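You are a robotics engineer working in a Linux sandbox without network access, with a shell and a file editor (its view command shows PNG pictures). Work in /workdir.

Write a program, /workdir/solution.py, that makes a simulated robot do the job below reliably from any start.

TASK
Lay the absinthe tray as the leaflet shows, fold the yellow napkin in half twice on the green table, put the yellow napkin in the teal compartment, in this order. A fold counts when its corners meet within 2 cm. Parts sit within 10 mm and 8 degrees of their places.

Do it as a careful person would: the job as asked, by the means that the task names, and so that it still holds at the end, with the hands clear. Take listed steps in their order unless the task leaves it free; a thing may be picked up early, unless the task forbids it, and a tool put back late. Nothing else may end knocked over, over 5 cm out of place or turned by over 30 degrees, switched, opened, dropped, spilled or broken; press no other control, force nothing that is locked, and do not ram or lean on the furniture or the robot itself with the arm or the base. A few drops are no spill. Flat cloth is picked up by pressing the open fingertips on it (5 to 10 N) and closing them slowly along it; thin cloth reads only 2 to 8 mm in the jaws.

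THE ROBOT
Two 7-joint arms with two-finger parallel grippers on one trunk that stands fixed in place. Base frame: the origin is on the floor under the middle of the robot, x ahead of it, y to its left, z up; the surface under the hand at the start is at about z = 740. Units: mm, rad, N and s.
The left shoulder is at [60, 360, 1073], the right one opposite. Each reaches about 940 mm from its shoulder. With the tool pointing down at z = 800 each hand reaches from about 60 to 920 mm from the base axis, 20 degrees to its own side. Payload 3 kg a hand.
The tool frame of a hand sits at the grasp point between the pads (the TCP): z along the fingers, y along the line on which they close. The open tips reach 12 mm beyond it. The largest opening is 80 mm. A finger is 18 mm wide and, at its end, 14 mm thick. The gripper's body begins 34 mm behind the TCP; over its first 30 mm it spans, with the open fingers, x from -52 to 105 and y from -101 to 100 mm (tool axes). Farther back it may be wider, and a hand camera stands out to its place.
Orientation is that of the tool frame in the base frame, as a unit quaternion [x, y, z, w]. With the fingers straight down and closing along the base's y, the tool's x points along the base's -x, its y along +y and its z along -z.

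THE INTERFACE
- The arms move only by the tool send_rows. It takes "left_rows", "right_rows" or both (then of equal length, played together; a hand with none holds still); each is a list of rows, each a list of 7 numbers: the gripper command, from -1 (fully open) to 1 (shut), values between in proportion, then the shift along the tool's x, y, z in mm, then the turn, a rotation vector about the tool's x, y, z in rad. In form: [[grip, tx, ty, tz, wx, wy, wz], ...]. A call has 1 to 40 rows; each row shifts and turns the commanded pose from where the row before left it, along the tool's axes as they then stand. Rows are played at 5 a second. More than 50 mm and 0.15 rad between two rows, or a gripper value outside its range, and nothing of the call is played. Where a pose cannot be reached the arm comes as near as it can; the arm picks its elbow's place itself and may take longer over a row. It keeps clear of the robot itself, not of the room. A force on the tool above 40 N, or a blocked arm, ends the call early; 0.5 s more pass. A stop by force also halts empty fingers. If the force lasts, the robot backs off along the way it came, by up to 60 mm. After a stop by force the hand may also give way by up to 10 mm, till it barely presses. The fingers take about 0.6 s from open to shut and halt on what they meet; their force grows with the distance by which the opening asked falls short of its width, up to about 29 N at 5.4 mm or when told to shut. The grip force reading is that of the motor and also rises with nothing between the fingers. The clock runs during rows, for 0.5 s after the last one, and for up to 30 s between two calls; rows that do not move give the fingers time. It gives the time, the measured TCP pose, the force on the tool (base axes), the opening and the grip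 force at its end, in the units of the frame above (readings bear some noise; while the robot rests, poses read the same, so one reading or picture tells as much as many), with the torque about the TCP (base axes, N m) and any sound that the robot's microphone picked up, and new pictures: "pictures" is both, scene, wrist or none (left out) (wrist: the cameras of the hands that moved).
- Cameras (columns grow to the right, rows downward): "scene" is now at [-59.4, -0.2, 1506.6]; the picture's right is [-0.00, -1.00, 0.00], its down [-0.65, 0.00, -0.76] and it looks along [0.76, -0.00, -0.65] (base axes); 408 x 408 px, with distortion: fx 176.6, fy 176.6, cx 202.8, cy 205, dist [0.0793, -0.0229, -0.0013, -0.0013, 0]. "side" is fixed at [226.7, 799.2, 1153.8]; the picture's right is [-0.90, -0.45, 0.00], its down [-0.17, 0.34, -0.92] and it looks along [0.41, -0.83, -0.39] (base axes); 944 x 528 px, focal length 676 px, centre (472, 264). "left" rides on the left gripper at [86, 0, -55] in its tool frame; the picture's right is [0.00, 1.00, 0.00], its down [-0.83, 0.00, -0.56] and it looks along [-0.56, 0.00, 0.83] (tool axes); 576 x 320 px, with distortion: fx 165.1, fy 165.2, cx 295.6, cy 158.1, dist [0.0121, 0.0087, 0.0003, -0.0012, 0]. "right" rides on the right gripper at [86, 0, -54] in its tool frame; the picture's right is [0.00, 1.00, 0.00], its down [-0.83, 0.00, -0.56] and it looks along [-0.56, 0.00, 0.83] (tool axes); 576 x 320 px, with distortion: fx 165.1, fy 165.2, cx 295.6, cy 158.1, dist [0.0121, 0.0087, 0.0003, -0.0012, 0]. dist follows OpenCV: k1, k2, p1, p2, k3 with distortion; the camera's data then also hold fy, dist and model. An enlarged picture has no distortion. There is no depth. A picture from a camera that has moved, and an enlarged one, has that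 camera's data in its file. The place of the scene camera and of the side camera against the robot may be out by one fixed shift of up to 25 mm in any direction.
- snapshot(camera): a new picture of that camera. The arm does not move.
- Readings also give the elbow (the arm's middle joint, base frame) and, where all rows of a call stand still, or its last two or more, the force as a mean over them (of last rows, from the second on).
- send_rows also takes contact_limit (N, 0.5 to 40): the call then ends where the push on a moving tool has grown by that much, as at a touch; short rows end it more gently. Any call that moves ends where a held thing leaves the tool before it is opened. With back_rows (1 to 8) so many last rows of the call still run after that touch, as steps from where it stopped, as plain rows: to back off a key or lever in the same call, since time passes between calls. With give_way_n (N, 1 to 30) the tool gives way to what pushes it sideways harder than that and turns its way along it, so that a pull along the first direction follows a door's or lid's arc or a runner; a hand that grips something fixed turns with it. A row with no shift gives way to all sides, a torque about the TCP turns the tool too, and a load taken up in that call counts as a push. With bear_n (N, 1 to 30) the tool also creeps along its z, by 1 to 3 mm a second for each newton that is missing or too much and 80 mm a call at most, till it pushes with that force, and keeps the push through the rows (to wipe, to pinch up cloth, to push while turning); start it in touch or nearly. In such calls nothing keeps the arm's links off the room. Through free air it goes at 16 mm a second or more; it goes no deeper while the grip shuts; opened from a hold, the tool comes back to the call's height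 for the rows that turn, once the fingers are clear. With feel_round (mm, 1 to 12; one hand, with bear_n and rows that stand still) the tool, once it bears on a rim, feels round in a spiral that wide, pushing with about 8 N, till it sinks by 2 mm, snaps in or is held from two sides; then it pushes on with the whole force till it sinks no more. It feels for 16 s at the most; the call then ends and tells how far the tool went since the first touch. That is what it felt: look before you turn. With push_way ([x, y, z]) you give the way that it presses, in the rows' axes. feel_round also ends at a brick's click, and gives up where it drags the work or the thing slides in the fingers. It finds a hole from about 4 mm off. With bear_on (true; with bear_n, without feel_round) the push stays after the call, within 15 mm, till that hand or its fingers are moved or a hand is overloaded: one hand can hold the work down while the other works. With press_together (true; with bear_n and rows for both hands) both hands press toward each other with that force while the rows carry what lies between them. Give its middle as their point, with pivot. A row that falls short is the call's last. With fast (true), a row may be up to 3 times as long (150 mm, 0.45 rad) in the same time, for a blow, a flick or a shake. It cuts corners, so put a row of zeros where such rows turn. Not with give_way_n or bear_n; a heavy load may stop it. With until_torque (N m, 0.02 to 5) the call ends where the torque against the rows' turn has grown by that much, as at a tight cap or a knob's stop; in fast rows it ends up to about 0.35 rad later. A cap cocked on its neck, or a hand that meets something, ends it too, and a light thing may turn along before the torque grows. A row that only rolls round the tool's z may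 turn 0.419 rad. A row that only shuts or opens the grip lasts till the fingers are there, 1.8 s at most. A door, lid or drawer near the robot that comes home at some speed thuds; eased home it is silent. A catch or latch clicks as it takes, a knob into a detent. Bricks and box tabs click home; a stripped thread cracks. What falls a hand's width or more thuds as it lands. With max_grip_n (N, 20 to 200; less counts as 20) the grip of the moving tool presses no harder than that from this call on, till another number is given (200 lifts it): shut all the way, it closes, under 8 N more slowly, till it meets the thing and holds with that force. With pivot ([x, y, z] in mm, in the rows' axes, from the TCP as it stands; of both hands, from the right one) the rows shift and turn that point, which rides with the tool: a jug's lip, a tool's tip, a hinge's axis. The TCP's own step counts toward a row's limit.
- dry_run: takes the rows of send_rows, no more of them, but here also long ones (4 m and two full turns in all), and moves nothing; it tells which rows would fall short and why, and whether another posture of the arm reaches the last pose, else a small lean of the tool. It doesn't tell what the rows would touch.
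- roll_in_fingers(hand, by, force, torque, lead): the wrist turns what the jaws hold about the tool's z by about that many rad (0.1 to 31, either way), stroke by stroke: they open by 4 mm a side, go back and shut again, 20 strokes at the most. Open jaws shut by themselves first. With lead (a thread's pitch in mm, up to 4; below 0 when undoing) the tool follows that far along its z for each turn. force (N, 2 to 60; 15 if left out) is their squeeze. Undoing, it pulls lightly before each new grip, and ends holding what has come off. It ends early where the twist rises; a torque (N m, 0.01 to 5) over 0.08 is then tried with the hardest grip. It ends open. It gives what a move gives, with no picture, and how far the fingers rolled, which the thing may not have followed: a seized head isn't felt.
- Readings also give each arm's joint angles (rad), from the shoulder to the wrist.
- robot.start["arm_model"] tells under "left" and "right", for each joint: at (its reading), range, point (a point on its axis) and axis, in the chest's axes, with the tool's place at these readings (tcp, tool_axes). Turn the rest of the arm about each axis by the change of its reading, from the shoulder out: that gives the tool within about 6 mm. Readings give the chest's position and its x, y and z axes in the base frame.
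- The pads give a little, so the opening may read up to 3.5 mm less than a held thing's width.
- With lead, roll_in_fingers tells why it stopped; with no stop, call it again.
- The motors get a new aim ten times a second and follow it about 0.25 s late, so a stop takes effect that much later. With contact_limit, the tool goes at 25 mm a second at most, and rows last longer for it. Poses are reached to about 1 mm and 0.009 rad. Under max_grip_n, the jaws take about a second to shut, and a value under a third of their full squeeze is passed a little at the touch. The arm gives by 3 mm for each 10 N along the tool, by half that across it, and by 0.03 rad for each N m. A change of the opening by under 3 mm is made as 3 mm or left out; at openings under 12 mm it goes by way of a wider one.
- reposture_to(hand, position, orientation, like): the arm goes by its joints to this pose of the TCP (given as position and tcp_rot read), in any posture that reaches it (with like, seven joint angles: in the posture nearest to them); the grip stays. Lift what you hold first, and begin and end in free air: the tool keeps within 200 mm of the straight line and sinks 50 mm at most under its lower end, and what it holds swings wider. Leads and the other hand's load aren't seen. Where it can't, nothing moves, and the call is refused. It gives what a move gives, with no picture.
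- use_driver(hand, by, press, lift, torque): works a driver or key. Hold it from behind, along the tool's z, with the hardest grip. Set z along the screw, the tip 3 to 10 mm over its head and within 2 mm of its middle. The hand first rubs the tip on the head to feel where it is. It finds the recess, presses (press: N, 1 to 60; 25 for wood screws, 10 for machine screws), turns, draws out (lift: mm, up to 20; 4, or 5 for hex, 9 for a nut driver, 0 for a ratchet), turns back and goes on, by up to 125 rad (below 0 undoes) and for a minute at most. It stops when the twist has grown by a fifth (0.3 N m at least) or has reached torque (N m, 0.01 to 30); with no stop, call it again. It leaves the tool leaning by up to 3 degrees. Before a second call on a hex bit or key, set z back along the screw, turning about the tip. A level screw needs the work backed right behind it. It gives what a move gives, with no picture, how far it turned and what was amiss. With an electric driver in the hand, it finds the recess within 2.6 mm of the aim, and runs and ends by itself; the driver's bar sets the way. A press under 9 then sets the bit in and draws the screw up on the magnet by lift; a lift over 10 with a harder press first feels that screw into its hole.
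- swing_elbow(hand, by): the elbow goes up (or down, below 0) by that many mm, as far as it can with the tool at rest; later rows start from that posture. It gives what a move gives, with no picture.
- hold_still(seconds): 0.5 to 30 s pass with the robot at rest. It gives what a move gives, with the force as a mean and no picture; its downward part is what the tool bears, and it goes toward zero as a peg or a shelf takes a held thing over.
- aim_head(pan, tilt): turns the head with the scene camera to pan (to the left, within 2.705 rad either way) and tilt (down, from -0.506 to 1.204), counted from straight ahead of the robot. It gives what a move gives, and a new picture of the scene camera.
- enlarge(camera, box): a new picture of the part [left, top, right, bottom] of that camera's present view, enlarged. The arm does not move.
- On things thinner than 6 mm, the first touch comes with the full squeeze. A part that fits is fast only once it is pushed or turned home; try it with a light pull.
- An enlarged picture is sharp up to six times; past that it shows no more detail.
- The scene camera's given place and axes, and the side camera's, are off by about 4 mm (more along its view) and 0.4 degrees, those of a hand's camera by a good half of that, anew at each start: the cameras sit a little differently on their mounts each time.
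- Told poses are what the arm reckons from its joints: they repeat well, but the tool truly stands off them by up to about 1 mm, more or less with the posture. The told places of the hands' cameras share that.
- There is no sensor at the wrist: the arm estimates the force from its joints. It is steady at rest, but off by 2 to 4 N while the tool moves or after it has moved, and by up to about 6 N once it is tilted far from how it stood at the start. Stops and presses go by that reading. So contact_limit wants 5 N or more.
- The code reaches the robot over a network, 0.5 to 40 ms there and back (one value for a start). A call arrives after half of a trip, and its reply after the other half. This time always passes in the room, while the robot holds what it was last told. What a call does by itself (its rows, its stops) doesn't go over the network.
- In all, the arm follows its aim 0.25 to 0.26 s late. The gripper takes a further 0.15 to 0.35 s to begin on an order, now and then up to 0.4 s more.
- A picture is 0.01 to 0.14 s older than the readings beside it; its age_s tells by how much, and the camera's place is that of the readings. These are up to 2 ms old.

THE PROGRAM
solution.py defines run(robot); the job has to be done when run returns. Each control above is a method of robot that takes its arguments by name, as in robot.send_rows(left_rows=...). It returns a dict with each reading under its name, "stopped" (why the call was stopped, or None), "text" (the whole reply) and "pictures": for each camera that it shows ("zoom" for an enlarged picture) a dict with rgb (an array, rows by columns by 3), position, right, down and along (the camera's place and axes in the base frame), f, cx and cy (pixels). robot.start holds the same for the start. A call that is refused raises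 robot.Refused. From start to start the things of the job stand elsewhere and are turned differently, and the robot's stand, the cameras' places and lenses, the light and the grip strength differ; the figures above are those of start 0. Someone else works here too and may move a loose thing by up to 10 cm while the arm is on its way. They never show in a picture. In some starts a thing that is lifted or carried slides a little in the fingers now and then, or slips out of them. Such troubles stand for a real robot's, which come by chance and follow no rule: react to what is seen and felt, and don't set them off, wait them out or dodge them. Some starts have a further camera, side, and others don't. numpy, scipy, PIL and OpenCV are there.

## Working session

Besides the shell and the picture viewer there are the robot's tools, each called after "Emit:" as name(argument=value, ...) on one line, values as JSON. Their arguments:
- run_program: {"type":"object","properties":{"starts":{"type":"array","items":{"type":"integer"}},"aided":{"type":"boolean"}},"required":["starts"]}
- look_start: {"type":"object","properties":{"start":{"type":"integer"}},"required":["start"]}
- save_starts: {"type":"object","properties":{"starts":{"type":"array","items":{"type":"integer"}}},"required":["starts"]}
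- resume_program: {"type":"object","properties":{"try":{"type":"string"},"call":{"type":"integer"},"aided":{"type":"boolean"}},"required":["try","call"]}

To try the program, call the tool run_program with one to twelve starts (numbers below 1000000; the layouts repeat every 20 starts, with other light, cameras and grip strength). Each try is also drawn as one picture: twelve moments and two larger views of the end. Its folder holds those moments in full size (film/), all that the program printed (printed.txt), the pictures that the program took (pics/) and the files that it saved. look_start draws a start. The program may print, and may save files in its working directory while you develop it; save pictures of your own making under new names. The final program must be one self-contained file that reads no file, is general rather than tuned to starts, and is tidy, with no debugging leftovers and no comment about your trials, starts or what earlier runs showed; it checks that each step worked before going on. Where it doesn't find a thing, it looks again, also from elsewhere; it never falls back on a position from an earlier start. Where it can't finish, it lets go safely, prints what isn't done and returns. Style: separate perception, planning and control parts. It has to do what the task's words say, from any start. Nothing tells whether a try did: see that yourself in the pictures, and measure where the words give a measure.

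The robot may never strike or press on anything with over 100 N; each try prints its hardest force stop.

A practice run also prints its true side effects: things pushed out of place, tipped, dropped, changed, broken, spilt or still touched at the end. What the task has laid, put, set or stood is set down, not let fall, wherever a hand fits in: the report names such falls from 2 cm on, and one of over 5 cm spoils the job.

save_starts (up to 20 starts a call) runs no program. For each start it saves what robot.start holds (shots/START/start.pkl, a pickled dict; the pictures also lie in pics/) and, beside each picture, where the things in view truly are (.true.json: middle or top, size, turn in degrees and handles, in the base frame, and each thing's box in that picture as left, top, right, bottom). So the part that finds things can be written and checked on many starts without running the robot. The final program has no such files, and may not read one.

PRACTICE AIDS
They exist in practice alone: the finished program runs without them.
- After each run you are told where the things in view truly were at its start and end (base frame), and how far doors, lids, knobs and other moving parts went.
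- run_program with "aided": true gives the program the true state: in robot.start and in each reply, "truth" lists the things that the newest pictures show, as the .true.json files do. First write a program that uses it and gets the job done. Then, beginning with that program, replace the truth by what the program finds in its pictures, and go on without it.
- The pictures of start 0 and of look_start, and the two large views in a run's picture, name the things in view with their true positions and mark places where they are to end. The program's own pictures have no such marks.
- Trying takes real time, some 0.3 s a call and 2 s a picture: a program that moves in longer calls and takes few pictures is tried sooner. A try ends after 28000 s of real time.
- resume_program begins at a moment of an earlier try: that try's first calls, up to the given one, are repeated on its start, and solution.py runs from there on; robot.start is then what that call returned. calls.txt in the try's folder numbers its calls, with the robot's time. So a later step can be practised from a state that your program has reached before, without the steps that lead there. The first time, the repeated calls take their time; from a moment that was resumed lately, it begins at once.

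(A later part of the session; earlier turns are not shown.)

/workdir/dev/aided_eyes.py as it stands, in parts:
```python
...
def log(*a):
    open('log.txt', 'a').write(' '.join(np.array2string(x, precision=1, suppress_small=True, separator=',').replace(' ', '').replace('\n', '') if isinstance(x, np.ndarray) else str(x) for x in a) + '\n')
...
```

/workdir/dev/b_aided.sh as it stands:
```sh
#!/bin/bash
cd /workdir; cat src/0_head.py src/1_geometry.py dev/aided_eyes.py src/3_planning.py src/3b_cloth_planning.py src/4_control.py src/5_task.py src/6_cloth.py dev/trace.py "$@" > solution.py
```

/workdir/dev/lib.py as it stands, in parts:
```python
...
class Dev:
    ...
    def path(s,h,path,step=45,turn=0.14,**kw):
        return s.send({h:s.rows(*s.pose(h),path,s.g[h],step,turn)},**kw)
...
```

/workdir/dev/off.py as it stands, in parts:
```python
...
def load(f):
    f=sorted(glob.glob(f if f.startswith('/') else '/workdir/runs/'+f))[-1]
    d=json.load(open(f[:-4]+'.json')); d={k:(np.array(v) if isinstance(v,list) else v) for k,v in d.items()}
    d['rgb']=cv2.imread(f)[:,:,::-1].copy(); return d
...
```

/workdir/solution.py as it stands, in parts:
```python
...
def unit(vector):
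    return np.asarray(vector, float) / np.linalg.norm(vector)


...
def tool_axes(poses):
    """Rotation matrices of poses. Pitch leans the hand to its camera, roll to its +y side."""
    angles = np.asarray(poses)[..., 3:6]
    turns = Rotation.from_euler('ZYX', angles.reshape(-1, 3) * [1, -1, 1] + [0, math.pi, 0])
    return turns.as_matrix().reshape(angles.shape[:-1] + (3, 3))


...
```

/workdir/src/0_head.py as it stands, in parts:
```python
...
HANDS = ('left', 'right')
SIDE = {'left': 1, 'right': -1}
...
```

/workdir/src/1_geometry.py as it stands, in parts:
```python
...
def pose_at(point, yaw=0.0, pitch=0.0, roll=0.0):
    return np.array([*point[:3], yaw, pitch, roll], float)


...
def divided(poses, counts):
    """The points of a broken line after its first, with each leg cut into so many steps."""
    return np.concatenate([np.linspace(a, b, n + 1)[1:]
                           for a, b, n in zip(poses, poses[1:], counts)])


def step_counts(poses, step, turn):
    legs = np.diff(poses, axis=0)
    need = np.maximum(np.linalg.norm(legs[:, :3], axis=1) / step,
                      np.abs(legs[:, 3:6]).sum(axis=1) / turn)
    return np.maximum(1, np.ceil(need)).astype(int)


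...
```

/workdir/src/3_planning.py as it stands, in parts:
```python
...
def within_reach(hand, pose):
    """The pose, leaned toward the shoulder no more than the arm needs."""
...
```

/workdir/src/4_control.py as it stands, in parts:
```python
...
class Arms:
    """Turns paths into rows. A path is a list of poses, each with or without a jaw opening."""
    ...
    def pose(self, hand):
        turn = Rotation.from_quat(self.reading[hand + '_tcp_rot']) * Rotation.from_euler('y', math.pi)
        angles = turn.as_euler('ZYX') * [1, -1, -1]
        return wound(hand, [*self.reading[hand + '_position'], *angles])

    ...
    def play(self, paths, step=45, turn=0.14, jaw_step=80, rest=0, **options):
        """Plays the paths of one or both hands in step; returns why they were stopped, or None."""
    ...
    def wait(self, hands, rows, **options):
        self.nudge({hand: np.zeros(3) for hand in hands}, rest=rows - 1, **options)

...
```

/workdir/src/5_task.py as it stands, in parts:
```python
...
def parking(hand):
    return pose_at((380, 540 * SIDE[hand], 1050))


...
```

```bash
cd /workdir; for s in 241 242 243 245 247 250 251 257 259; do echo "== $s"; grep -E "NAP|clamp|tray lay|centre|STOP" runs/059_start$s/log.txt | sed -n '/pinch1/,$p' | grep -v "force on the tool" | cut -c1-230 | sed 's/out of reach, approached as far as the arm can//' | head -22; done
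```

```text
== 241
NAP pinch1 S 433.0 [[-8,-216,0],[-212,7,0],[8,217,0],[212,-7,0]] at [511.2,6.8,741.] open 2.0 2.3 t 389.9
NAP strip S 305.7 [[154,-6,1],[-148,-1,0],[-151,5,0],[145,1,0]] at [432.2,70.,741.2] open 79.8 30.2 t 413.2
NAP pinch2 S 305.7 [[154,-6,1],[-148,-1,0],[-151,5,0],[145,1,0]] at [432.2,70.,741.2] open 3.2 2.6 t 449.0
NAP hang S 18.4 [[5,-8,-1],[-7,0,4],[-2,9,-1],[5,-1,-1]] at [339.2,-48.8,797.2] open 3.2 2.6 t 457.0
NAP held S 18.7 [[7,-10,-1],[-4,0,1],[-2,7,0],[0,3,-1]] at [384.,31.5,741.8] open 3.2 2.6 t 462.4
NAP held S 18.1 [[5,-8,-1],[-2,0,1],[-3,8,1],[0,0,-1]] at [382.5,36.,742.] open 3.2 2.6 t 471.8
NAP folded S 18.1 [[5,-8,-1],[-2,-1,1],[-3,8,1],[1,1,-1]] at [382.2,36.,742.] open 30.2 80.0 t 486.5
NAP push S 18.1 [[5,-8,-1],[-2,-1,1],[-3,8,1],[1,1,-1]] at [382.2,36.,742.] open 30.2 44.1 t 492.0
NAP push S 18.8 [[5,-8,-1],[-2,0,1],[-4,8,1],[1,0,-1]] at [307.,35.5,742.] open 30.2 44.1 t 495.5
NAP push S 19.2 [[5,-8,-2],[-3,-1,1],[-3,9,1],[1,0,-1]] at [285.2,34.5,741.8] open 30.2 44.1 t 496.6
NAP over S 18.3 [[5,-8,-2],[-3,0,1],[-3,8,1],[1,0,-1]] at [291.2,31.8,741.8] open 30.2 80.0 t 502.5
clamp lean 32 open 7.5
tray laying [36.8,-29.2,28.,2.4,0.,0.] [563.7,-192.9,990.,-0.6,0.,0.]
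NAP hangX S 17.2 [[3,10,1],[-2,-4,5],[-2,-6,-5],[1,1,-2]] at [565.2,-193.,1000.8] open 30.2 3.2 t 523.5
NAP end S 24.1 [[8,9,8],[-10,-1,-4],[-3,-7,-2],[5,-1,-1]] at [438.,-381.2,751.2] open 30.2 80.0 t 536.6
   centre [-2.5,6.2,5.]
== 242
NAP pinch1 S 433.0 [[-8,-216,0],[-212,7,0],[8,217,0],[212,-7,0]] at [611.2,56.8,741.] open 2.3 2.1 t 290.6
NAP strip S 308.5 [[155,-6,0],[-148,0,0],[-153,4,0],[147,2,0]] at [530.8,109.2,741.5] open 79.6 30.4 t 319.2
NAP pinch2 S 308.5 [[155,-6,0],[-148,0,0],[-153,4,0],[147,2,0]] at [530.8,109.2,741.5] open 3.9 2.9 t 354.9
NAP hang S 19.0 [[7,-7,-1],[-8,3,1],[-6,6,0],[7,-2,-1]] at [442.,-9.2,795.8] open 3.9 2.9 t 362.6
NAP held S 9.8 [[5,-4,-1],[-4,-2,1],[-2,1,0],[1,5,-1]] at [484.5,73.,741.8] open 3.9 3.1 t 367.9
NAP folded S 9.8 [[5,-4,-1],[-4,-2,1],[-2,1,0],[1,5,-1]] at [483.5,73.,741.8] open 30.4 79.8 t 382.6
NAP push S 9.8 [[5,-4,-1],[-4,-2,1],[-2,1,0],[1,5,-1]] at [483.5,73.,741.8] open 30.4 43.7 t 388.6
NAP push S 9.8 [[5,-4,-1],[-4,-2,1],[-2,1,0],[1,5,-1]] at [404.5,69.,741.8] open 30.4 43.7 t 392.3
NAP push S 9.5 [[5,-3,-1],[-4,-3,1],[-2,1,1],[1,5,0]] at [384.8,65.,741.2] open 30.4 43.7 t 393.5
NAP over S 10.2 [[5,-4,-1],[-4,-3,1],[-2,1,1],[1,6,0]] at [385.,65.,741.2] open 30.4 79.8 t 399.4
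clamp lean 32 open 4.7
tray laying [-36.8,-29.2,28.,0.8,0.,0.] [770.4,-138.2,990.,2.5,0.,0.]
NAP hangX S 14.6 [[-2,-4,-3],[2,-1,9],[0,2,0],[0,3,-5]] at [769.,-137.8,1008.2] open 30.4 3.6 t 421.6
NAP end S 10.0 [[-3,-5,-1],[-2,1,1],[1,1,0],[4,3,-1]] at [632.5,-314.8,747.8] open 30.4 80.1 t 436.5
   centre [6.6,4.7,3.]
== 243
NAP pinch1 S 433.0 [[-8,-216,0],[-212,7,0],[8,217,0],[212,-7,0]] at [561.2,6.8,741.] open 2.3 2.3 t 322.6
NAP strip S 307.1 [[154,-7,1],[-148,1,0],[-153,5,0],[147,1,0]] at [482.,68.8,741.2] open 79.8 30.0 t 345.7
  STOP left None [-0.3,0.4,-4.7] [483.5,66.,778.9,-0.8,0.3,0.] []
NAP pinch2 S 307.1 [[154,-7,1],[-148,1,0],[-153,5,0],[147,1,0]] at [482.,68.8,741.2] open 3.4 2.7 t 379.6
NAP hang S 21.0 [[8,-8,-1],[-10,2,1],[-5,7,1],[8,-1,-1]] at [388.,-126.2,798.] open 3.4 2.7 t 388.2
NAP held S 12.2 [[4,-7,-1],[-5,1,1],[-1,3,0],[2,2,-1]] at [433.5,-46.8,741.8] open 3.6 2.9 t 393.6
NAP folded S 11.4 [[4,-6,-1],[-4,1,1],[-1,4,0],[1,2,-1]] at [433.5,-46.5,741.8] open 29.4 80.0 t 408.2
NAP push S 11.4 [[4,-6,-1],[-4,1,1],[-1,4,0],[1,2,-1]] at [433.5,-46.5,741.8] open 29.4 44.1 t 413.8
NAP push S 12.2 [[4,-7,-1],[-5,1,1],[-1,4,0],[2,1,-1]] at [357.8,-63.5,741.8] open 29.4 44.1 t 417.6
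NAP push S 12.4 [[4,-7,-2],[-5,2,1],[-1,4,1],[2,2,0]] at [334.2,-68.5,741.] open 29.4 44.1 t 418.8
NAP over S 12.4 [[4,-7,-2],[-5,1,2],[-1,4,0],[2,2,0]] at [343.2,-68.8,741.5] open 29.4 80.0 t 424.8
clamp lean 32 open 3.6
tray laying [-36.8,-29.2,28.,0.8,0.,0.] [779.3,-247.6,990.,2.5,0.,0.]
  STOP right None [1.1,0.6,-4.1] [510.9,-68.,1006.5,1.6,-0.,-0.] []
NAP hangX S 13.2 [[-2,-7,0],[1,2,6],[1,5,-4],[0,0,-4]] at [777.8,-246.8,1000.5] open 29.4 3.1 t 447.2
NAP end S 14.0 [[-6,-6,-1],[1,3,1],[4,4,0],[1,0,0]] at [652.,-425.,748.] open 29.4 79.8 t 463.1
   centre [9.6,5.4,3.]
== 245
NAP pinch1 S 432.9 [[-14,-216,0],[-212,13,0],[14,216,0],[212,-13,0]] at [645.2,6.,741.] open 2.1 2.1 t 221.8
NAP strip S 307.1 [[154,-7,1],[-148,2,0],[-153,6,0],[147,-1,0]] at [530.8,69.,741.2] open 79.8 30.0 t 246.9
NAP pinch2 S 307.1 [[154,-7,1],[-148,2,0],[-153,6,0],[147,-1,0]] at [530.8,69.,741.2] open 3.3 3.0 t 280.1
NAP hang S 16.4 [[2,-9,0],[-5,2,2],[0,8,0],[3,-1,0]] at [443.5,-25.8,795.5] open 3.3 3.0 t 287.8
  STOP left None [-6.3,-10.5,0.1] [565.4,137.9,764.,-0.8,0.3,0.] ['right hand : row 23 (row 23: joint 1, 2 at its end (1 is at the shoulder); short by 12.0 mm and 0.0 rad)']
  STOP right None [-14.7,-17.7,0.3] [649.6,33.9,763.4,2.4,0.3,-0.] ['right hand : row 23 (row 23: joint 1, 2 at its end (1 is at the shoulder); short by 12.0 mm and 0.0 rad)']
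  STOP left stopped in row 8 (right hand): the held thing left the tool; the comma [-0.5,0.3,-1.8] [564.9,138.2,938.2,-0.8,0.3,0.] []
  STOP left None [-0.6,0.1,-40.8] [564.6,138.5,1019.2,-0.8,0.3,0.] ['right hand : row 2 (row 2: joint 1 at its end (1 is at the shoulder); short by 16.0 mm and 0.0 rad)']
  STOP right None [0.4,-0.7,-55.9] [649.9,32.,1004.1,2.4,0.3,-0.] ['right hand : row 2 (row 2: joint 1 at its end (1 is at the shoulder); short by 16.0 mm and 0.0 rad)']
NAP strip S 125.4 [[46,-23,11],[-65,30,-13],[-3,-1,-13],[22,-6,14]] at [519.8,173.8,753.8] open 80.1 80.1 t 314.5
NAP pinch2 S 125.4 [[46,-23,11],[-65,30,-13],[-3,-1,-13],[22,-6,14]] at [519.8,173.8,753.8] open 2.1 0.0 t 356.0
NAP strip S 139.4 [[39,-33,-8],[-76,46,-7],[13,-16,0],[24,3,14]] at [528.2,177.2,748.8] open 80.1 30.0 t 370.5
  STOP right None [-5.,-11.3,3.1] [681.,108.3,894.1,2.8,0.3,-0.] ['right hand : row 27 (row 27: the arm is stretched; short by 13.0 mm and 0.052 rad)']
== 247
NAP pinch1 S 432.9 [[-7,-217,0],[-212,6,0],[6,216,0],[213,-6,0]] at [559.8,195.5,741.] open 2.3 2.3 t 211.8
NAP strip S 305.6 [[154,-6,0],[-150,0,0],[-152,4,0],[147,2,0]] at [482.5,230.,741.] open 79.8 30.4 t 240.8
  STOP left stopped in row 1 (left hand): the arm was blocked (arm near the other  [-0.1,-0.4,36.1] [483.9,226.8,801.1,-0.8,0.3,-0.] []
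  STOP right stopped in row 1 (left hand): the arm was blocked (arm near the other  [1.,-0.1,36.4] [574.6,140.,823.4,2.4,0.3,0.] []
NAP strip S 305.6 [[154,-6,0],[-150,0,0],[-152,4,0],[147,2,0]] at [482.5,230.,741.] open 80.0 79.7 t 274.5
  STOP left stopped in row 2 (left hand): the arm was blocked (arm near the other  [0.2,1.4,35.1] [484.2,228.6,800.1,-0.8,0.3,-0.] []
  STOP right stopped in row 2 (left hand): the arm was blocked (arm near the other  [0.4,-0.3,35.] [574.,139.8,822.,2.4,0.3,-0.] []
  STOP left None [-0.9,-0.9,-9.3] [483.3,227.7,930.7,-0.8,0.3,-0.] ['left hand : row 7 (row 7: the arm would meet the other arm; short by 10.0 mm and 0.0 rad)']
NAP strip S 305.6 [[154,-6,0],[-150,0,0],[-152,4,0],[147,2,0]] at [482.5,230.,741.] open 80.0 79.7 t 310.4
NAP pinch2 S 305.6 [[154,-6,0],[-150,0,0],[-152,4,0],[147,2,0]] at [482.5,230.,741.] open 3.8 2.8 t 347.9
NAP hang S 19.3 [[5,-8,0],[-8,0,2],[-2,10,-1],[5,-2,0]] at [391.8,52.8,795.2] open 3.8 2.8 t 357.3
NAP held S 18.7 [[7,-9,-1],[-4,0,1],[-2,7,0],[0,1,-1]] at [432.5,134.,741.8] open 4.0 3.0 t 362.6
NAP held S 20.4 [[7,-9,-1],[-3,1,1],[-4,8,0],[0,0,-1]] at [431.,136.8,741.8] open 4.0 2.9 t 372.4
NAP folded S 19.4 [[7,-8,-1],[-4,1,1],[-3,8,0],[0,-1,-1]] at [430.5,136.2,741.8] open 30.0 80.0 t 386.1
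NAP push S 19.4 [[7,-8,-1],[-4,1,1],[-3,8,0],[0,-1,-1]] at [430.5,136.2,741.8] open 30.0 44.0 t 392.0
NAP push S 19.1 [[8,-7,-1],[-4,0,1],[-4,7,0],[0,-1,-1]] at [352.8,158.2,741.8] open 30.0 44.0 t 395.5
NAP push S 19.1 [[8,-7,-1],[-4,0,2],[-5,7,1],[0,0,-1]] at [335.,162.5,741.2] open 30.0 44.0 t 396.6
NAP over S 19.1 [[8,-7,-1],[-4,0,2],[-5,7,1],[0,0,-1]] at [335.,162.5,741.2] open 30.0 80.0 t 402.5
clamp lean 32 open 6.6
tray laying [36.8,-29.2,28.,2.4,0.,0.] [410.4,-329.2,990.,1.7,0.,0.]
  STOP right None [-2.9,0.6,3.1] [407.5,-328.6,993.1,1.7,-0.,-0.] []
NAP hangX S 18.3 [[6,-8,-3],[0,3,5],[-5,6,-2],[-1,-1,0]] at [408.,-328.,1011.] open 30.0 3.2 t 427.2
== 250
NAP pinch1 S 432.8 [[-4,-217,0],[-212,4,0],[4,216,0],[213,-4,0]] at [471.2,-103.,741.] open 2.1 2.1 t 266.1
NAP strip S 305.6 [[154,-5,1],[-149,0,0],[-151,5,0],[146,1,0]] at [380.5,48.2,741.2] open 79.8 30.0 t 290.0
NAP pinch2 S 305.6 [[154,-5,1],[-149,0,0],[-151,5,0],[146,1,0]] at [380.5,48.2,741.2] open 3.1 2.7 t 325.0
NAP hang S 20.1 [[4,-9,0],[-7,1,3],[-2,10,-1],[5,-2,-1]] at [291.2,-148.2,796.2] open 3.1 2.7 t 333.6
NAP held S 14.9 [[4,-8,-1],[-3,0,1],[-2,6,0],[1,2,-1]] at [334.2,-68.5,741.8] open 3.4 2.9 t 339.0
NAP folded S 15.8 [[5,-8,-1],[-4,0,1],[-2,6,0],[0,1,-1]] at [333.8,-68.2,741.8] open 30.2 80.0 t 354.0
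NAP push S 15.8 [[5,-8,-1],[-4,0,1],[-2,6,0],[0,1,-1]] at [333.8,-68.2,741.8] open 30.2 44.1 t 359.8
NAP push S 15.6 [[6,-8,-1],[-4,-1,1],[-2,6,0],[0,2,-1]] at [254.2,-60.5,741.8] open 30.2 44.1 t 363.6
NAP push S 14.9 [[5,-7,-2],[-4,-1,2],[-2,6,1],[0,2,0]] at [234.2,-59.8,741.2] open 30.2 44.1 t 364.8
NAP over S 14.9 [[5,-7,-2],[-4,-1,2],[-2,6,1],[0,2,0]] at [234.2,-59.8,741.2] open 30.2 80.0 t 370.7
clamp lean 22 open 4.0
tray laying [36.8,-29.2,28.,2.4,0.,0.] [362.2,-468.1,990.,0.9,0.,0.]
NAP hangX S 20.8 [[7,-2,-8],[-2,3,10],[-3,0,-1],[-2,0,-2]] at [361.5,-467.8,1010.8] open 30.2 3.6 t 393.6
NAP end S 33.6 [[9,-15,5],[-1,16,-3],[-6,4,-2],[-2,-4,-1]] at [545.5,-602.2,749.8] open 30.2 79.8 t 406.0
   centre [5.7,6.4,9.]
== 251
NAP pinch1 S 432.3 [[-8,-216,0],[-212,7,0],[8,216,0],[212,-7,0]] at [661.2,-43.,741.] open 2.1 2.4 t 323.2
NAP strip S 304.2 [[153,-6,0],[-149,-1,0],[-151,4,0],[146,3,0]] at [581.5,67.5,741.] open 79.5 30.4 t 346.9
NAP pinch2 S 304.2 [[153,-6,0],[-149,-1,0],[-151,4,0],[146,3,0]] at [581.5,67.5,741.] open 3.2 2.7 t 386.1
NAP hang S 17.7 [[5,-7,-1],[-8,1,2],[-3,9,0],[5,-3,-2]] at [490.,-149.8,795.8] open 3.2 2.7 t 394.8
NAP held S 14.6 [[6,-7,-1],[-4,0,1],[-1,5,0],[-1,2,-1]] at [531.,-60.5,741.8] open 3.4 3.0 t 400.2
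NAP folded S 15.3 [[7,-8,-1],[-4,-1,1],[-2,5,0],[-1,3,-1]] at [530.5,-61.2,741.8] open 30.1 80.0 t 415.1
NAP push S 15.3 [[7,-8,-1],[-4,-1,1],[-2,5,0],[-1,3,-1]] at [530.5,-61.2,741.8] open 30.1 44.0 t 420.9
NAP push S 16.1 [[8,-7,-1],[-5,-1,1],[-2,5,0],[-1,2,-1]] at [453.,-36.5,741.8] open 30.1 44.0 t 424.4
NAP push S 15.2 [[8,-6,-2],[-4,-1,2],[-2,5,0],[-1,3,0]] at [436.,-32.,741.5] open 30.1 44.0 t 425.6
NAP over S 15.2 [[8,-6,-2],[-4,-1,2],[-2,5,0],[-1,3,0]] at [436.,-32.,741.5] open 30.1 80.0 t 431.6
clamp lean 32 open 6.4
tray laying [-36.8,-29.2,28.,0.8,0.,0.] [638.2,-604.6,990.,-0.6,0.,0.]
NAP hangX S 17.0 [[4,11,-2],[-2,-3,5],[-1,-5,-1],[-1,-3,-1]] at [637.5,-604.8,1008.2] open 30.1 3.2 t 457.7
NAP end S 21.6 [[5,14,-1],[-2,-5,1],[-4,-6,1],[1,-3,-1]] at [761.8,-416.8,748.] open 30.1 80.0 t 469.8
   centre [-14.2,-8.7,3.]
== 257
NAP pinch1 S 432.2 [[-5,-216,0],[-212,5,0],[5,216,0],[212,-6,0]] at [610.2,164.,741.] open 2.1 2.1 t 287.6
NAP strip S 306.5 [[155,-7,1],[-148,1,0],[-151,7,0],[145,-1,0]] at [531.2,206.8,741.2] open 79.7 30.1 t 311.8
  STOP left stopped in row 2 (left hand): the arm was blocked (arm near the other  [-0.,0.5,17.] [532.7,204.5,782.,-0.8,0.3,0.] []
  STOP right stopped in row 2 (left hand): the arm was blocked (arm near the other  [0.2,-0.8,16.7] [623.6,117.1,803.7,2.4,0.3,-0.] []
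NAP strip S 306.5 [[155,-7,1],[-148,1,0],[-151,7,0],[145,-1,0]] at [531.2,206.8,741.2] open 79.7 80.0 t 345.4
NAP pinch2 S 306.5 [[155,-7,1],[-148,1,0],[-151,7,0],[145,-1,0]] at [531.2,206.8,741.2] open 2.8 3.5 t 381.5
NAP hang S 22.0 [[5,-10,-1],[-8,0,4],[-2,11,-2],[5,-1,-1]] at [442.,33.5,795.] open 2.8 3.5 t 389.6
NAP held S 17.1 [[4,-8,-1],[-1,-5,1],[-3,7,0],[0,6,0]] at [483.,114.2,742.] open 2.9 3.5 t 394.8
NAP held S 19.4 [[6,-8,-1],[-1,-4,1],[-4,8,0],[-1,4,-1]] at [482.2,113.8,741.8] open 2.9 3.5 t 404.4
NAP folded S 18.7 [[6,-8,-1],[-1,-4,1],[-3,8,0],[-1,4,-1]] at [481.8,114.,741.8] open 29.9 79.9 t 425.2
  STOP right None [-1.3,-1.2,8.4] [701.8,118.5,761.9,0.,0.,-0.] ['right hand : row 1 (row 1: the arm is stretched; short by 4.0 mm and 0.0 rad)']
  STOP right None [26.7,-119.4,26.] [628.6,-16.,991.5,-0.,-0.3,0.] ['right hand : row 13 (row 13: joint 1 at its end (1 is at the shoulder); short by 15.0 mm and 0.0 rad)']
  STOP left None [-0.2,0.2,-4.5] [379.9,540.5,1055.5,-0.,-0.,0.] ['right hand : row 1 (row 1: joint 1 at its end (1 is at the shoulder); short by 27.0 mm and 0.0 rad)']
  STOP right None [-0.1,-1.3,-60.6] [628.5,-17.3,999.4,-0.,-0.3,0.] ['right hand : row 1 (row 1: joint 1 at its end (1 is at the shoulder); short by 27.0 mm and 0.0 rad)']
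  STOP right None [66.7,-165.6,43.] [668.6,-62.2,1008.5,-0.,-0.3,0.] ['right hand : row 9 (row 9: joint 1 at its end (1 is at the shoulder); short by 11.0 mm and 0.0 rad)']
  STOP left None [0.4,-0.2,-4.5] [380.6,540.5,1055.5,-0.,-0.,-0.] ['right hand : row 1 (row 1: joint 1 at its end (1 is at the shoulder); short by 20.0 mm and 0.0 rad)']
  STOP right None [-0.2,-1.,-46.1] [668.4,-63.2,1013.9,0.,-0.3,-0.] ['right hand : row 1 (row 1: joint 1 at its end (1 is at the shoulder); short by 20.0 mm and 0.0 rad)']
== 259
NAP pinch1 S 432.3 [[-7,-216,0],[-212,6,0],[6,216,0],[213,-6,0]] at [610.8,36.2,741.] open 2.4 2.0 t 307.3
NAP strip S 306.5 [[154,-7,1],[-148,1,0],[-152,6,0],[146,0,0]] at [531.2,68.8,741.2] open 79.9 30.3 t 335.1
  STOP left None [-0.7,1.2,-3.9] [532.3,66.6,779.6,-0.8,0.3,-0.] []
NAP pinch2 S 306.5 [[154,-7,1],[-148,1,0],[-152,6,0],[146,0,0]] at [531.2,68.8,741.2] open 3.7 3.1 t 367.5
NAP hang S 18.4 [[4,-8,-1],[-5,0,2],[-3,9,-1],[4,-1,-1]] at [439.5,-48.5,794.8] open 3.7 3.1 t 375.6
  STOP right None [-7.1,-9.1,-0.3] [659.,23.7,762.6,2.4,0.3,-0.] ['right hand : row 23 (row 23: joint 1, 2 at its end (1 is at the shoulder); short by 11.0 mm and 0.0 rad)']
NAP held S 13.0 [[4,-6,-1],[-3,-2,1],[-1,6,0],[1,2,-1]] at [475.8,41.,741.8] open 3.7 3.1 t 380.8
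  STOP right None [25.,-2.4,-8.8] [626.9,21.,956.7,1.,-0.1,-0.] ['right hand : row 15 (row 15: joint 1 at its end (1 is at the shoulder); short by 3.0 mm and 0.087 rad)']
  STOP left None [0.,-0.1,-5.6] [380.4,539.5,1054.4,0.,-0.,-0.] ['right hand : row 1 (row 1: joint 1 at its end (1 is at the shoulder); short by 23.0 mm and 0.0 rad)']
  STOP right None [0.4,-1.6,-92.] [627.3,19.4,968.,1.,-0.1,-0.] ['right hand : row 1 (row 1: joint 1 at its end (1 is at the shoulder); short by 23.0 mm and 0.0 rad)']
  STOP right None [6.,-18.4,4.] [607.9,5.,969.5,-0.,-0.3,0.] ['right hand : row 15 (row 15: joint 1 at its end (1 is at the shoulder); short by 20.0 mm and 0.0 rad)']
  STOP left None [0.2,-0.1,-8.2] [380.2,539.7,1051.8,0.,-0.,0.] ['right hand : row 1 (row 1: joint 1 at its end (1 is at the shoulder); short by 20.0 mm and 0.0 rad)']
  STOP right None [1.4,-1.4,-80.] [609.3,3.6,980.,-0.,-0.3,0.] ['right hand : row 1 (row 1: joint 1 at its end (1 is at the shoulder); short by 20.0 mm and 0.0 rad)']
  STOP right None [11.7,-23.,8.1] [613.6,0.4,973.6,0.,-0.3,-0.] ['right hand : row 13 (row 13: joint 1 at its end (1 is at the shoulder); short by 27.0 mm and 0.0 rad)']
  STOP left None [0.2,-0.1,-4.8] [380.7,540.6,1055.2,-0.,-0.,-0.] ['right hand : row 1 (row 1: joint 1 at its end (1 is at the shoulder); short by 32.0 mm and 0.0 rad)']
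  STOP right None [0.8,-1.8,-76.2] [614.4,-1.4,983.8,0.,-0.3,-0.] ['right hand : row 1 (row 1: joint 1 at its end (1 is at the shoulder); short by 32.0 mm and 0.0 rad)']
```

```bash
cd /workdir; cat > dev/k1.py <<'E'

def run(robot):
    import pickle
    arms=Arms(robot); rng=np.random.default_rng(int(abs(robot.start['left_position'][0]*10+robot.start['right_position'][1]*100))); D=[]
    send=robot.send_rows
    def rec(h,cmd): r=arms.reading; D.append(dict(hand=h,cmd=cmd,q=r[h+'_joint angles'],pose=arms.pose(h),elbow=r[h+'_elbow'],t=r['time_s'],text=[t for t in r['text'].split('\n') if 'short' in t],stop=r['stopped']))
    for h in HANDS:
        arms.play({h:[parking(h)]},rest=1)
    for h in HANDS:
        rec(h,None); S=SIDE[h]
        for k in range(5):
            far=k%2==0
            p=within_reach(h,pose_at((rng.uniform(400,600),S*rng.uniform(-280,0) if far else S*rng.uniform(200,550),rng.uniform(940,1040)),-S*rng.uniform(0,1.8),rng.uniform(-.3,.3),rng.uniform(-.3,.3)))
            line=np.array([arms.pose(h),p]); pts=divided(line,step_counts(line,45,.14))
            for i in range(0,len(pts),5):
                arms.play({h:list(pts[i:i+5])},step=49,turn=.149); rec(h,pts[i:i+5])
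        arms.wait([h],10); rec(h,'wait')
        r=robot.swing_elbow(hand=h,by=200); arms.reading=r; rec(h,'swing'); log(r['text'][:200])
        arms.play({h:[parking(h)]},rest=1); rec(h,'park')
        try:
            r=robot.reposture_to(hand=h,position=list(arms.pose(h)[:3]),orientation=list(arms.reading[h+'_tcp_rot']),like=list(D[0]['q'] if h=='left' else [d for d in D if d['hand']==h][0]['q'])); arms.reading=r; rec(h,'repost'); log(r['text'][:200])
        except robot.Refused as e: log('refused',e)
    pickle.dump((robot.start['arm_model'],D),open('k.pkl','wb'))
E
bash dev/b_aided.sh dev/k1.py
```

```text
(no output)
```

Emit:
run_program(starts=[2,3,4,5], aided=true)

```text
start 2: the program ran to its end; ended at 71 s after 43 calls; force stops 0; side effects: none; picture: runs/060_start2/film.png
truly, at the start (base frame, mm): walnut serving tray middle [623.0, -251.0, 751.0], turned 97.0 degrees; corked water carafe middle [813.0, 105.0, 794.0], turned 175.0 degrees; green-rimmed saucer middle [558.0, 295.0, 749.0], turned -115.0 degrees; absinthe glass middle [852.0, 414.0, 803.0], turned -180.0 degrees; slotted spoon middle [596.0, 458.0, 760.0], turned 175.0 degrees; sugar cube middle [695.0, 297.0, 748.0], turned 4.0 degrees; yellow napkin middle [616.0, 54.0, 740.0], its own corners [[453.0, 204.0, 741.0], [466.0, -98.0, 741.0], [770.0, -91.0, 741.0], [756.0, 212.0, 741.0]], 100% lying open; green table top [770.0, 50.0, 740.0], turned -90.0 degrees; teal compartment top [689.0, -243.0, 746.0], turned 97.0 degrees; spoon rest middle [615.0, 456.0, 749.0], turned -95.0 degrees
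truly, at the end (base frame, mm): walnut serving tray middle [623.0, -251.0, 751.0], turned 97.0 degrees; corked water carafe middle [813.0, 105.0, 794.0], turned 175.0 degrees; green-rimmed saucer middle [558.0, 295.0, 749.0], turned -115.0 degrees; absinthe glass middle [852.0, 414.0, 803.0], turned -180.0 degrees; slotted spoon middle [596.0, 458.0, 760.0], turned 175.0 degrees; sugar cube middle [695.0, 297.0, 748.0], turned 4.0 degrees; yellow napkin middle [616.0, 54.0, 740.0], its own corners [[453.0, 204.0, 741.0], [466.0, -98.0, 741.0], [770.0, -91.0, 741.0], [756.0, 212.0, 741.0]], 100% lying open; green table top [770.0, 50.0, 740.0], turned -90.0 degrees; teal compartment top [689.0, -243.0, 746.0], turned 97.0 degrees; spoon rest middle [615.0, 456.0, 749.0], turned -95.0 degrees

start 3: the program ran to its end; ended at 69 s after 38 calls; force stops 0; side effects: none; picture: runs/060_start3/film.png
truly, at the start (base frame, mm): walnut serving tray middle [638.0, -368.0, 751.0], turned 100.0 degrees; corked water carafe middle [754.0, 332.0, 794.0], turned 29.0 degrees; green-rimmed saucer middle [451.0, 242.0, 749.0], turned -73.0 degrees; absinthe glass middle [671.0, 218.0, 803.0], turned 71.0 degrees; slotted spoon middle [580.0, 422.0, 760.0], turned -176.0 degrees; sugar cube middle [426.0, 374.0, 748.0], turned -91.0 degrees; yellow napkin middle [566.0, 4.0, 740.0], its own corners [[403.0, 154.0, 741.0], [416.0, -148.0, 741.0], [720.0, -141.0, 741.0], [706.0, 162.0, 741.0]], 100% lying open; green table top [720.0, 0.0, 740.0], turned -90.0 degrees; teal compartment top [703.0, -356.0, 746.0], turned 100.0 degrees; spoon rest middle [599.0, 424.0, 749.0], turned -86.0 degrees; leaflet middle [897.0, 8.0, 873.0], turned -84.0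 degrees
truly, at the end (base frame, mm): walnut serving tray middle [638.0, -368.0, 751.0], turned 100.0 degrees; corked water carafe middle [754.0, 332.0, 794.0], turned 29.0 degrees; green-rimmed saucer middle [451.0, 242.0, 749.0], turned -73.0 degrees; absinthe glass middle [671.0, 218.0, 803.0], turned 71.0 degrees; slotted spoon middle [580.0, 422.0, 760.0], turned -176.0 degrees; sugar cube middle [426.0, 374.0, 748.0], turned -91.0 degrees; yellow napkin middle [566.0, 4.0, 740.0], its own corners [[403.0, 154.0, 741.0], [416.0, -148.0, 741.0], [720.0, -141.0, 741.0], [706.0, 162.0, 741.0]], 100% lying open; green table top [720.0, 0.0, 740.0], turned -90.0 degrees; teal compartment top [703.0, -356.0, 746.0], turned 100.0 degrees; spoon rest middle [599.0, 424.0, 749.0], turned -86.0 degrees

start 4: the program ran to its end; ended at 70 s after 37 calls; force stops 0; side effects: none; picture: runs/060_start4/film.png
truly, at the start (base frame, mm): walnut serving tray middle [656.0, -367.0, 751.0], turned -104.0 degrees; corked water carafe middle [804.0, 340.0, 794.0], turned -155.0 degrees; green-rimmed saucer middle [481.0, 226.0, 749.0], turned 16.0 degrees; absinthe glass middle [694.0, 286.0, 803.0], turned -21.0 degrees; slotted spoon middle [551.0, 387.0, 760.0], turned 178.0 degrees; sugar cube middle [593.0, 309.0, 748.0], turned 170.0 degrees; yellow napkin middle [616.0, 4.0, 740.0], its own corners [[453.0, 154.0, 741.0], [466.0, -148.0, 741.0], [770.0, -140.0, 741.0], [756.0, 162.0, 741.0]], 100% lying open; green table top [770.0, 0.0, 740.0], turned -90.0 degrees; teal compartment top [592.0, -351.0, 746.0], turned -104.0 degrees; spoon rest middle [570.0, 386.0, 749.0], turned -92.0 degrees; leaflet middle [883.0, 65.0, 873.0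], turned -88.0 degrees
truly, at the end (base frame, mm): walnut serving tray middle [656.0, -367.0, 751.0], turned -104.0 degrees; corked water carafe middle [804.0, 340.0, 794.0], turned -155.0 degrees; green-rimmed saucer middle [481.0, 226.0, 749.0], turned 16.0 degrees; absinthe glass middle [694.0, 286.0, 803.0], turned -21.0 degrees; slotted spoon middle [551.0, 387.0, 760.0], turned 178.0 degrees; sugar cube middle [593.0, 309.0, 748.0], turned 170.0 degrees; yellow napkin middle [616.0, 4.0, 740.0], its own corners [[453.0, 154.0, 741.0], [466.0, -148.0, 741.0], [770.0, -140.0, 741.0], [756.0, 162.0, 741.0]], 100% lying open; green table top [770.0, 0.0, 740.0], turned -90.0 degrees; teal compartment top [592.0, -351.0, 746.0], turned -104.0 degrees; spoon rest middle [570.0, 386.0, 749.0], turned -92.0 degrees

start 5: the program ran to its end; ended at 74 s after 43 calls; force stops 0; side effects: none; picture: runs/060_start5/film.png
truly, at the start (base frame, mm): walnut serving tray middle [605.0, -377.0, 751.0], turned -17.0 degrees; corked water carafe middle [696.0, 284.0, 794.0], turned -79.0 degrees; green-rimmed saucer middle [504.0, 263.0, 749.0], turned -80.0 degrees; absinthe glass middle [517.0, 469.0, 803.0], turned -133.0 degrees; slotted spoon middle [601.0, 375.0, 760.0], turned 180.0 degrees; sugar cube middle [718.0, 183.0, 748.0], turned 168.0 degrees; yellow napkin middle [650.0, 3.0, 740.0], its own corners [[483.0, 149.0, 741.0], [504.0, -153.0, 741.0], [808.0, -137.0, 741.0], [786.0, 165.0, 741.0]], 100% lying open; green table top [770.0, 0.0, 740.0], turned -90.0 degrees; teal compartment top [586.0, -440.0, 746.0], turned -17.0 degrees; spoon rest middle [620.0, 375.0, 749.0], turned -90.0 degrees
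truly, at the end (base frame, mm): walnut serving tray middle [605.0, -377.0, 751.0], turned -17.0 degrees; corked water carafe middle [696.0, 284.0, 794.0], turned -79.0 degrees; green-rimmed saucer middle [504.0, 263.0, 749.0], turned -80.0 degrees; absinthe glass middle [517.0, 469.0, 803.0], turned -133.0 degrees; slotted spoon middle [601.0, 375.0, 760.0], turned 180.0 degrees; sugar cube middle [718.0, 183.0, 748.0], turned 168.0 degrees; yellow napkin middle [650.0, 3.0, 740.0], its own corners [[483.0, 149.0, 741.0], [504.0, -153.0, 741.0], [808.0, -137.0, 741.0], [786.0, 165.0, 741.0]], 100% lying open; green table top [770.0, 0.0, 740.0], turned -90.0 degrees; teal compartment top [586.0, -440.0, 746.0], turned -17.0 degrees; spoon rest middle [620.0, 375.0, 749.0], turned -90.0 degrees
```

```bash
cd /workdir; cat runs/060_start2/log.txt | cut -c1-250; python3 - <<'E'
import pickle,numpy as np
np.set_printoptions(precision=2,suppress=True,linewidth=200)
M,D=pickle.load(open('runs/060_start2/k.pkl','rb'))
for d in D: print(d['hand'][0],'%.1f'%d['t'],d['cmd'] if isinstance(d['cmd'],str) else '',np.array(d['q']),d['pose'],np.round(d['elbow']),d['text'])
E
```

```text
time_s: 37.3
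left_position: [403.6, -254.0, 1003.9]
left_tcp_rot: [0.334, 0.931, 0.151, -0.002]
left_contact_force: [-0.4, -1.4, -0.6]
left_ft_torque: [0.08, -0.04, -0.04]
left_opening: 79.9
left_fing
time_s: 42.7
left_position: [378.4, 540.1, 1050.1]
left_tcp_rot: [0.0, 1.0, 0.002, 0.0]
left_contact_force: [-0.9, -1.5, 0.7]
left_ft_torque: [0.1, 0.06, -0.13]
left_opening: 79.9
left_finger_force: 0
time_s: 66.1
left_position: [377.9, 540.4, 1049.8]
left_tcp_rot: [0.0, 1.0, 0.002, 0.0]
left_contact_force: [-1.2, -2.5, -0.7]
left_ft_torque: [0.31, -0.14, -0.04]
left_opening: 79.9
left_finger_force
time_s: 70.8
left_position: [378.2, 540.5, 1049.4]
left_tcp_rot: [0.0, 1.0, 0.002, 0.0]
left_contact_force: [-2.0, -0.9, 0.0]
left_ft_torque: [0.08, -0.06, -0.19]
left_opening: 79.9
left_finger_force:
l 4.7  [-0.17 -0.57 -0.33  2.65 -0.2   1.04 -0.35] [ 379.5  539.8 1049.8   -0.    -0.    -0. ] [ -48.  369. 1381.] []
l 6.3  [ 0.15 -0.65 -0.03  2.81 -0.01  0.93 -0.17] [ 395.4   317.6  1026.3    -0.31    0.05   -0.  ] [ -63.  381. 1375.] []
l 7.8  [ 0.41 -0.28  0.24  2.58  0.09  0.74 -0.03] [ 411.6    97.6  1001.3    -0.6     0.09   -0.  ] [  43.  346. 1399.] []
l 9.3  [ 0.55  0.24  0.39  2.07 -0.15  0.72  0.11] [ 425.9  -125.9   979.     -0.92    0.14   -0.01] [ 171.  256. 1362.] []
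l 10.4  [ 0.7   0.59  0.39  1.6  -0.28  0.83  0.08] [ 436.1  -257.5   964.6    -1.1     0.17   -0.01] [ 223.  182. 1293.] []
l 11.9  [ 0.29  0.21  0.46  2.11  0.    0.8  -0.45] [481.3  -41.2  974.8   -1.19   0.09   0.06] [ 181.  285. 1367.] []
l 13.4  [ 0.06  0.01  0.3   2.27  0.07  0.96 -0.96] [524.4  179.   987.4   -1.27  -0.01   0.11] [ 141.  331. 1388.] []
l 15.7  [-0.14  0.09  0.1   2.12 -0.08  1.14 -1.35] [571.5  393.2  998.1   -1.36  -0.1    0.19] [ 171.  367. 1380.] []
l 16.8  [-0.24  0.23 -0.    1.92 -0.18  1.22 -1.57] [ 598.3   525.7  1005.7    -1.42   -0.16    0.22] [ 207.  397. 1362.] []
l 18.3  [-0.02  0.07  0.15  2.12 -0.1   1.14 -0.92] [ 570.    309.3  1007.6    -1.11   -0.17    0.11] [ 163.  350. 1383.] []
l 20.5  [ 0.21  0.16  0.32  2.   -0.1   1.15 -0.21] [ 543.1    97.3  1012.3    -0.78   -0.17   -0.  ] [ 180.  308. 1372.] []
l 22.2  [ 0.55  0.56  0.36  1.42 -0.23  1.42  0.46] [ 512.5  -121.   1013.2    -0.48   -0.19   -0.12] [ 244.  212. 1299.] []
l 23.0  [ 0.64  0.69  0.35  1.21 -0.24  1.52  0.56] [ 507.5  -163.9  1015.1    -0.4    -0.19   -0.14] [ 252.  182. 1268.] []
l 25.3  [ 0.3   0.05  0.37  2.2  -0.13  1.   -0.17] [472.8   48.8  997.2   -0.92  -0.11  -0.06] [ 138.  304. 1385.] []
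l 26.8  [ 0.19 -0.35  0.07  2.69 -0.    0.81 -1.18] [436.   265.7  980.2   -1.43  -0.03   0.  ] [  30.  360. 1398.] []
l 27.8  [ 0.13 -0.41 -0.1   2.75 -0.07  0.83 -1.55] [421.8  351.2  974.2   -1.63  -0.01   0.04] [  12.  375. 1396.] []
l 30.2  [ 0.28 -0.28  0.31  2.61 -0.01  0.78 -0.7 ] [416.1  136.2  984.8   -1.29  -0.05  -0.08] [  42.  339. 1398.] []
l 31.7  [ 0.41  0.19  0.57  2.05 -0.35  1.04  0.22] [407.9  -79.8  996.4   -0.94  -0.07  -0.2 ] [ 160.  268. 1370.] []
l 33.0  [ 0.82  0.76  0.48  1.15 -0.51  1.55  0.61] [ 404.6  -252.3  1004.4    -0.67   -0.11   -0.28] [ 218.  136. 1250.] []
l 36.2 wait [ 0.82  0.77  0.48  1.15 -0.51  1.55  0.61] [ 403.7  -254.1  1004.2    -0.67   -0.1    -0.28] [ 217.  135. 1250.] []
l 37.3 swing [ 0.92  0.74  0.31  1.15 -0.41  1.52  0.56] [ 403.6  -254.   1003.9    -0.67   -0.1    -0.28] [ 203.  129. 1254.] []
l 41.6 park [ 0.04 -0.63 -0.53  2.65 -0.34  1.07 -0.23] [ 378.2  540.1 1049.6   -0.    -0.    -0. ] [ -66.  407. 1371.] []
l 42.7 repost [-0.17 -0.58 -0.33  2.66 -0.21  1.04 -0.34] [ 378.4  540.1 1050.1   -0.     0.    -0. ] [ -49.  368. 1381.] []
r 42.7  [-0.16 -0.57 -0.34  2.65 -0.21  1.04 -0.34] [ 379.8 -540.1 1049.8   -0.    -0.    -0. ] [ -48. -370. 1381.] []
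r 44.2  [ 0.16 -0.62 -0.07  2.77  0.03  1.03 -0.19] [ 388.   -319.5  1026.9     0.28   -0.02   -0.07] [ -55. -384. 1378.] []
r 45.7  [ 0.45 -0.26  0.16  2.53  0.25  0.93 -0.1 ] [ 394.9   -98.   1004.5     0.55   -0.05   -0.16] [  52. -349. 1399.] []
r 47.0  [ 0.57  0.16  0.29  2.11  0.21  0.94 -0.04] [401.5   78.8  984.6    0.78  -0.06  -0.21] [ 155. -271. 1373.] []
r 48.5  [ 0.36 -0.1   0.13  2.36  0.2   1.03 -0.84] [ 452.8  -124.5   996.9     1.2    -0.     -0.22] [ 104. -332. 1395.] []
r 50.2  [ 0.17 -0.1  -0.11  2.31  0.04  1.16 -1.59] [ 505.3  -325.8  1008.3     1.63    0.05   -0.23] [ 112. -360. 1395.] []
r 50.9  [ 0.13 -0.07 -0.15  2.27  0.01  1.18 -1.75] [ 515.2  -366.5  1010.4     1.71    0.06   -0.24] [ 122. -364. 1394.] []
r 52.4  [ 0.32 -0.17  0.13  2.48  0.19  0.83 -0.96] [ 462.8  -151.2   992.9     1.28    0.09   -0.08] [  81. -342. 1398.] []
r 53.9  [ 0.48  0.08  0.41  2.27 -0.17  0.69  0.17] [411.6   63.7  980.     0.85   0.13   0.07] [ 134. -284. 1382.] []
r 54.7  [ 0.55  0.17  0.42  2.16 -0.3   0.73  0.42] [402.2  105.8  974.7    0.76   0.13   0.1 ] [ 152. -264. 1371.] []
r 56.2  [ 0.31 -0.07  0.26  2.45  0.16  0.65 -0.34] [473.8  -86.5  976.8    0.78   0.13  -0.05] [ 108. -322. 1394.] []
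r 57.8  [ 0.11 -0.03 -0.    2.35  0.29  0.87 -0.89] [ 543.8  -278.    981.1     0.79    0.12   -0.19] [ 133. -352. 1391.] []
r 58.7  [ 0.07  0.02 -0.05  2.29  0.31  0.93 -0.98] [ 560.   -315.3   980.6     0.79    0.12   -0.23] [ 149. -358. 1387.] []
r 60.2  [ 0.27 -0.1   0.22  2.4   0.15  0.79 -0.26] [ 489.7  -119.5   999.1     0.65    0.07   -0.07] [ 102. -330. 1395.] []
r 62.1  [ 0.46  0.11  0.45  2.08 -0.14  0.97  0.47] [ 419.5    75.3  1019.8     0.51    0.03    0.06] [ 142. -279. 1379.] []
r 62.8  [ 0.52  0.2   0.47  1.95 -0.2   1.06  0.6 ] [ 405.7   114.3  1023.8     0.49    0.01    0.1 ] [ 159. -260. 1368.] []
r 65.3 wait [ 0.52  0.2   0.47  1.95 -0.2   1.06  0.6 ] [ 405.5   114.2  1023.6     0.49    0.      0.1 ] [ 159. -260. 1368.] []
r 66.1 swing [ 0.52  0.2   0.47  1.95 -0.2   1.06  0.6 ] [ 405.5   114.2  1023.6     0.49    0.      0.1 ] [ 159. -260. 1368.] []
r 70.0 park [-0.08 -0.6  -0.42  2.66 -0.27  1.05 -0.29] [ 378.9  -539.8  1049.3     0.      0.01    0.  ] [ -57. -385. 1377.] []
r 70.8 repost [-0.17 -0.58 -0.33  2.66 -0.2   1.03 -0.34] [ 379.4  -539.5  1049.7    -0.      0.01    0.  ] [ -49. -368. 1381.] []
```

```bash
cd /workdir; cat > /tmp/k.py <<'E'
import sys,os,pickle,glob; sys.path[:0]=['/workdir']; os.chdir('/tmp')
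from solution import *
np.set_printoptions(precision=2,suppress=True,linewidth=200)
class Arm:
    def __init__(s,m): s.at=np.array(m['at']); s.P=np.array(m['point'])+[0,0,1073]; s.A=np.array([unit(a) for a in m['axis']]); s.tcp=np.array(m['tcp'])+[0,0,1073]; s.R=np.array(m['tool_axes']).T; s.range=np.array(m['range'])
    def fk(s,q):
        R=np.eye(3); t=np.zeros(3); P=[];A=[]
        for p,a,Ri in zip(s.P,s.A,Rotation.from_rotvec(s.A*(q-s.at)[:,None]).as_matrix()):
            P.append(R@p+t); A.append(R@a); t=t+R@(p-Ri@p); R=R@Ri
        x=R@s.tcp+t; P=np.array(P); A=np.array(A)
        return x,R@s.R,np.vstack([np.cross(A,x-P).T/1000,A.T])
    def follow(s,q,poses,W=np.ones(7),lam=1e-4,k=0,ref=0):
        q=np.array(q)
        for p in poses:
            for i in range(2):
                x,R,J=s.fk(q); e=np.r_[(p[:3]-x)/1000,Rotation.from_matrix(tool_axes(p)@R.T).as_rotvec()]
                Jw=J*W; Ji=(Jw.T@np.linalg.inv(J@Jw.T+lam*np.eye(6)))
                q=q+Ji@e+k*(np.eye(7)-Ji@J)@(ref-q)
        return q
if __name__=='__main__':
  segs=[]
  for f in sorted(glob.glob('/workdir/runs/060_*/k.pkl')):
    M,D=pickle.load(open(f,'rb'))
    for a,b in zip(D,D[1:]):
        if isinstance(b['cmd'],np.ndarray): segs.append((Arm(M[b['hand']]),a,b))
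  print(len(segs), max(np.linalg.norm(A.fk(np.array(b['q']))[0]-b['pose'][:3]) for A,a,b in segs))
  def res(x):
    return np.concatenate([A.follow(a['q'],np.linspace(a['pose'],b['pose'],9)[1:],np.r_[1,np.exp(x[:6])],k=x[6],ref=A.at)-b['q'] for A,a,b in segs[::2]])
  r=res(np.zeros(7)).reshape(-1,7); print(r.std(0),np.abs(r).max(0))
  o=optimize.least_squares(res,np.zeros(7),diff_step=None,max_nfev=8); r=o.fun.reshape(-1,7); print(o.x,r.std(0),np.abs(r).max(0))
E
time python3 /tmp/k.py
```

```text
121 1.3905622024368385
[0.01 0.   0.02 0.   0.01 0.   0.  ] [0.06 0.01 0.06 0.   0.03 0.01 0.02]
[-0.15 -0.02 10.2   0.04 -0.33  0.04  0.  ] [0.01 0.   0.01 0.   0.01 0.   0.  ] [0.05 0.02 0.05 0.   0.04 0.01 0.02]
real	0m11.752s
user	0m11.580s
sys	0m0.053s
```

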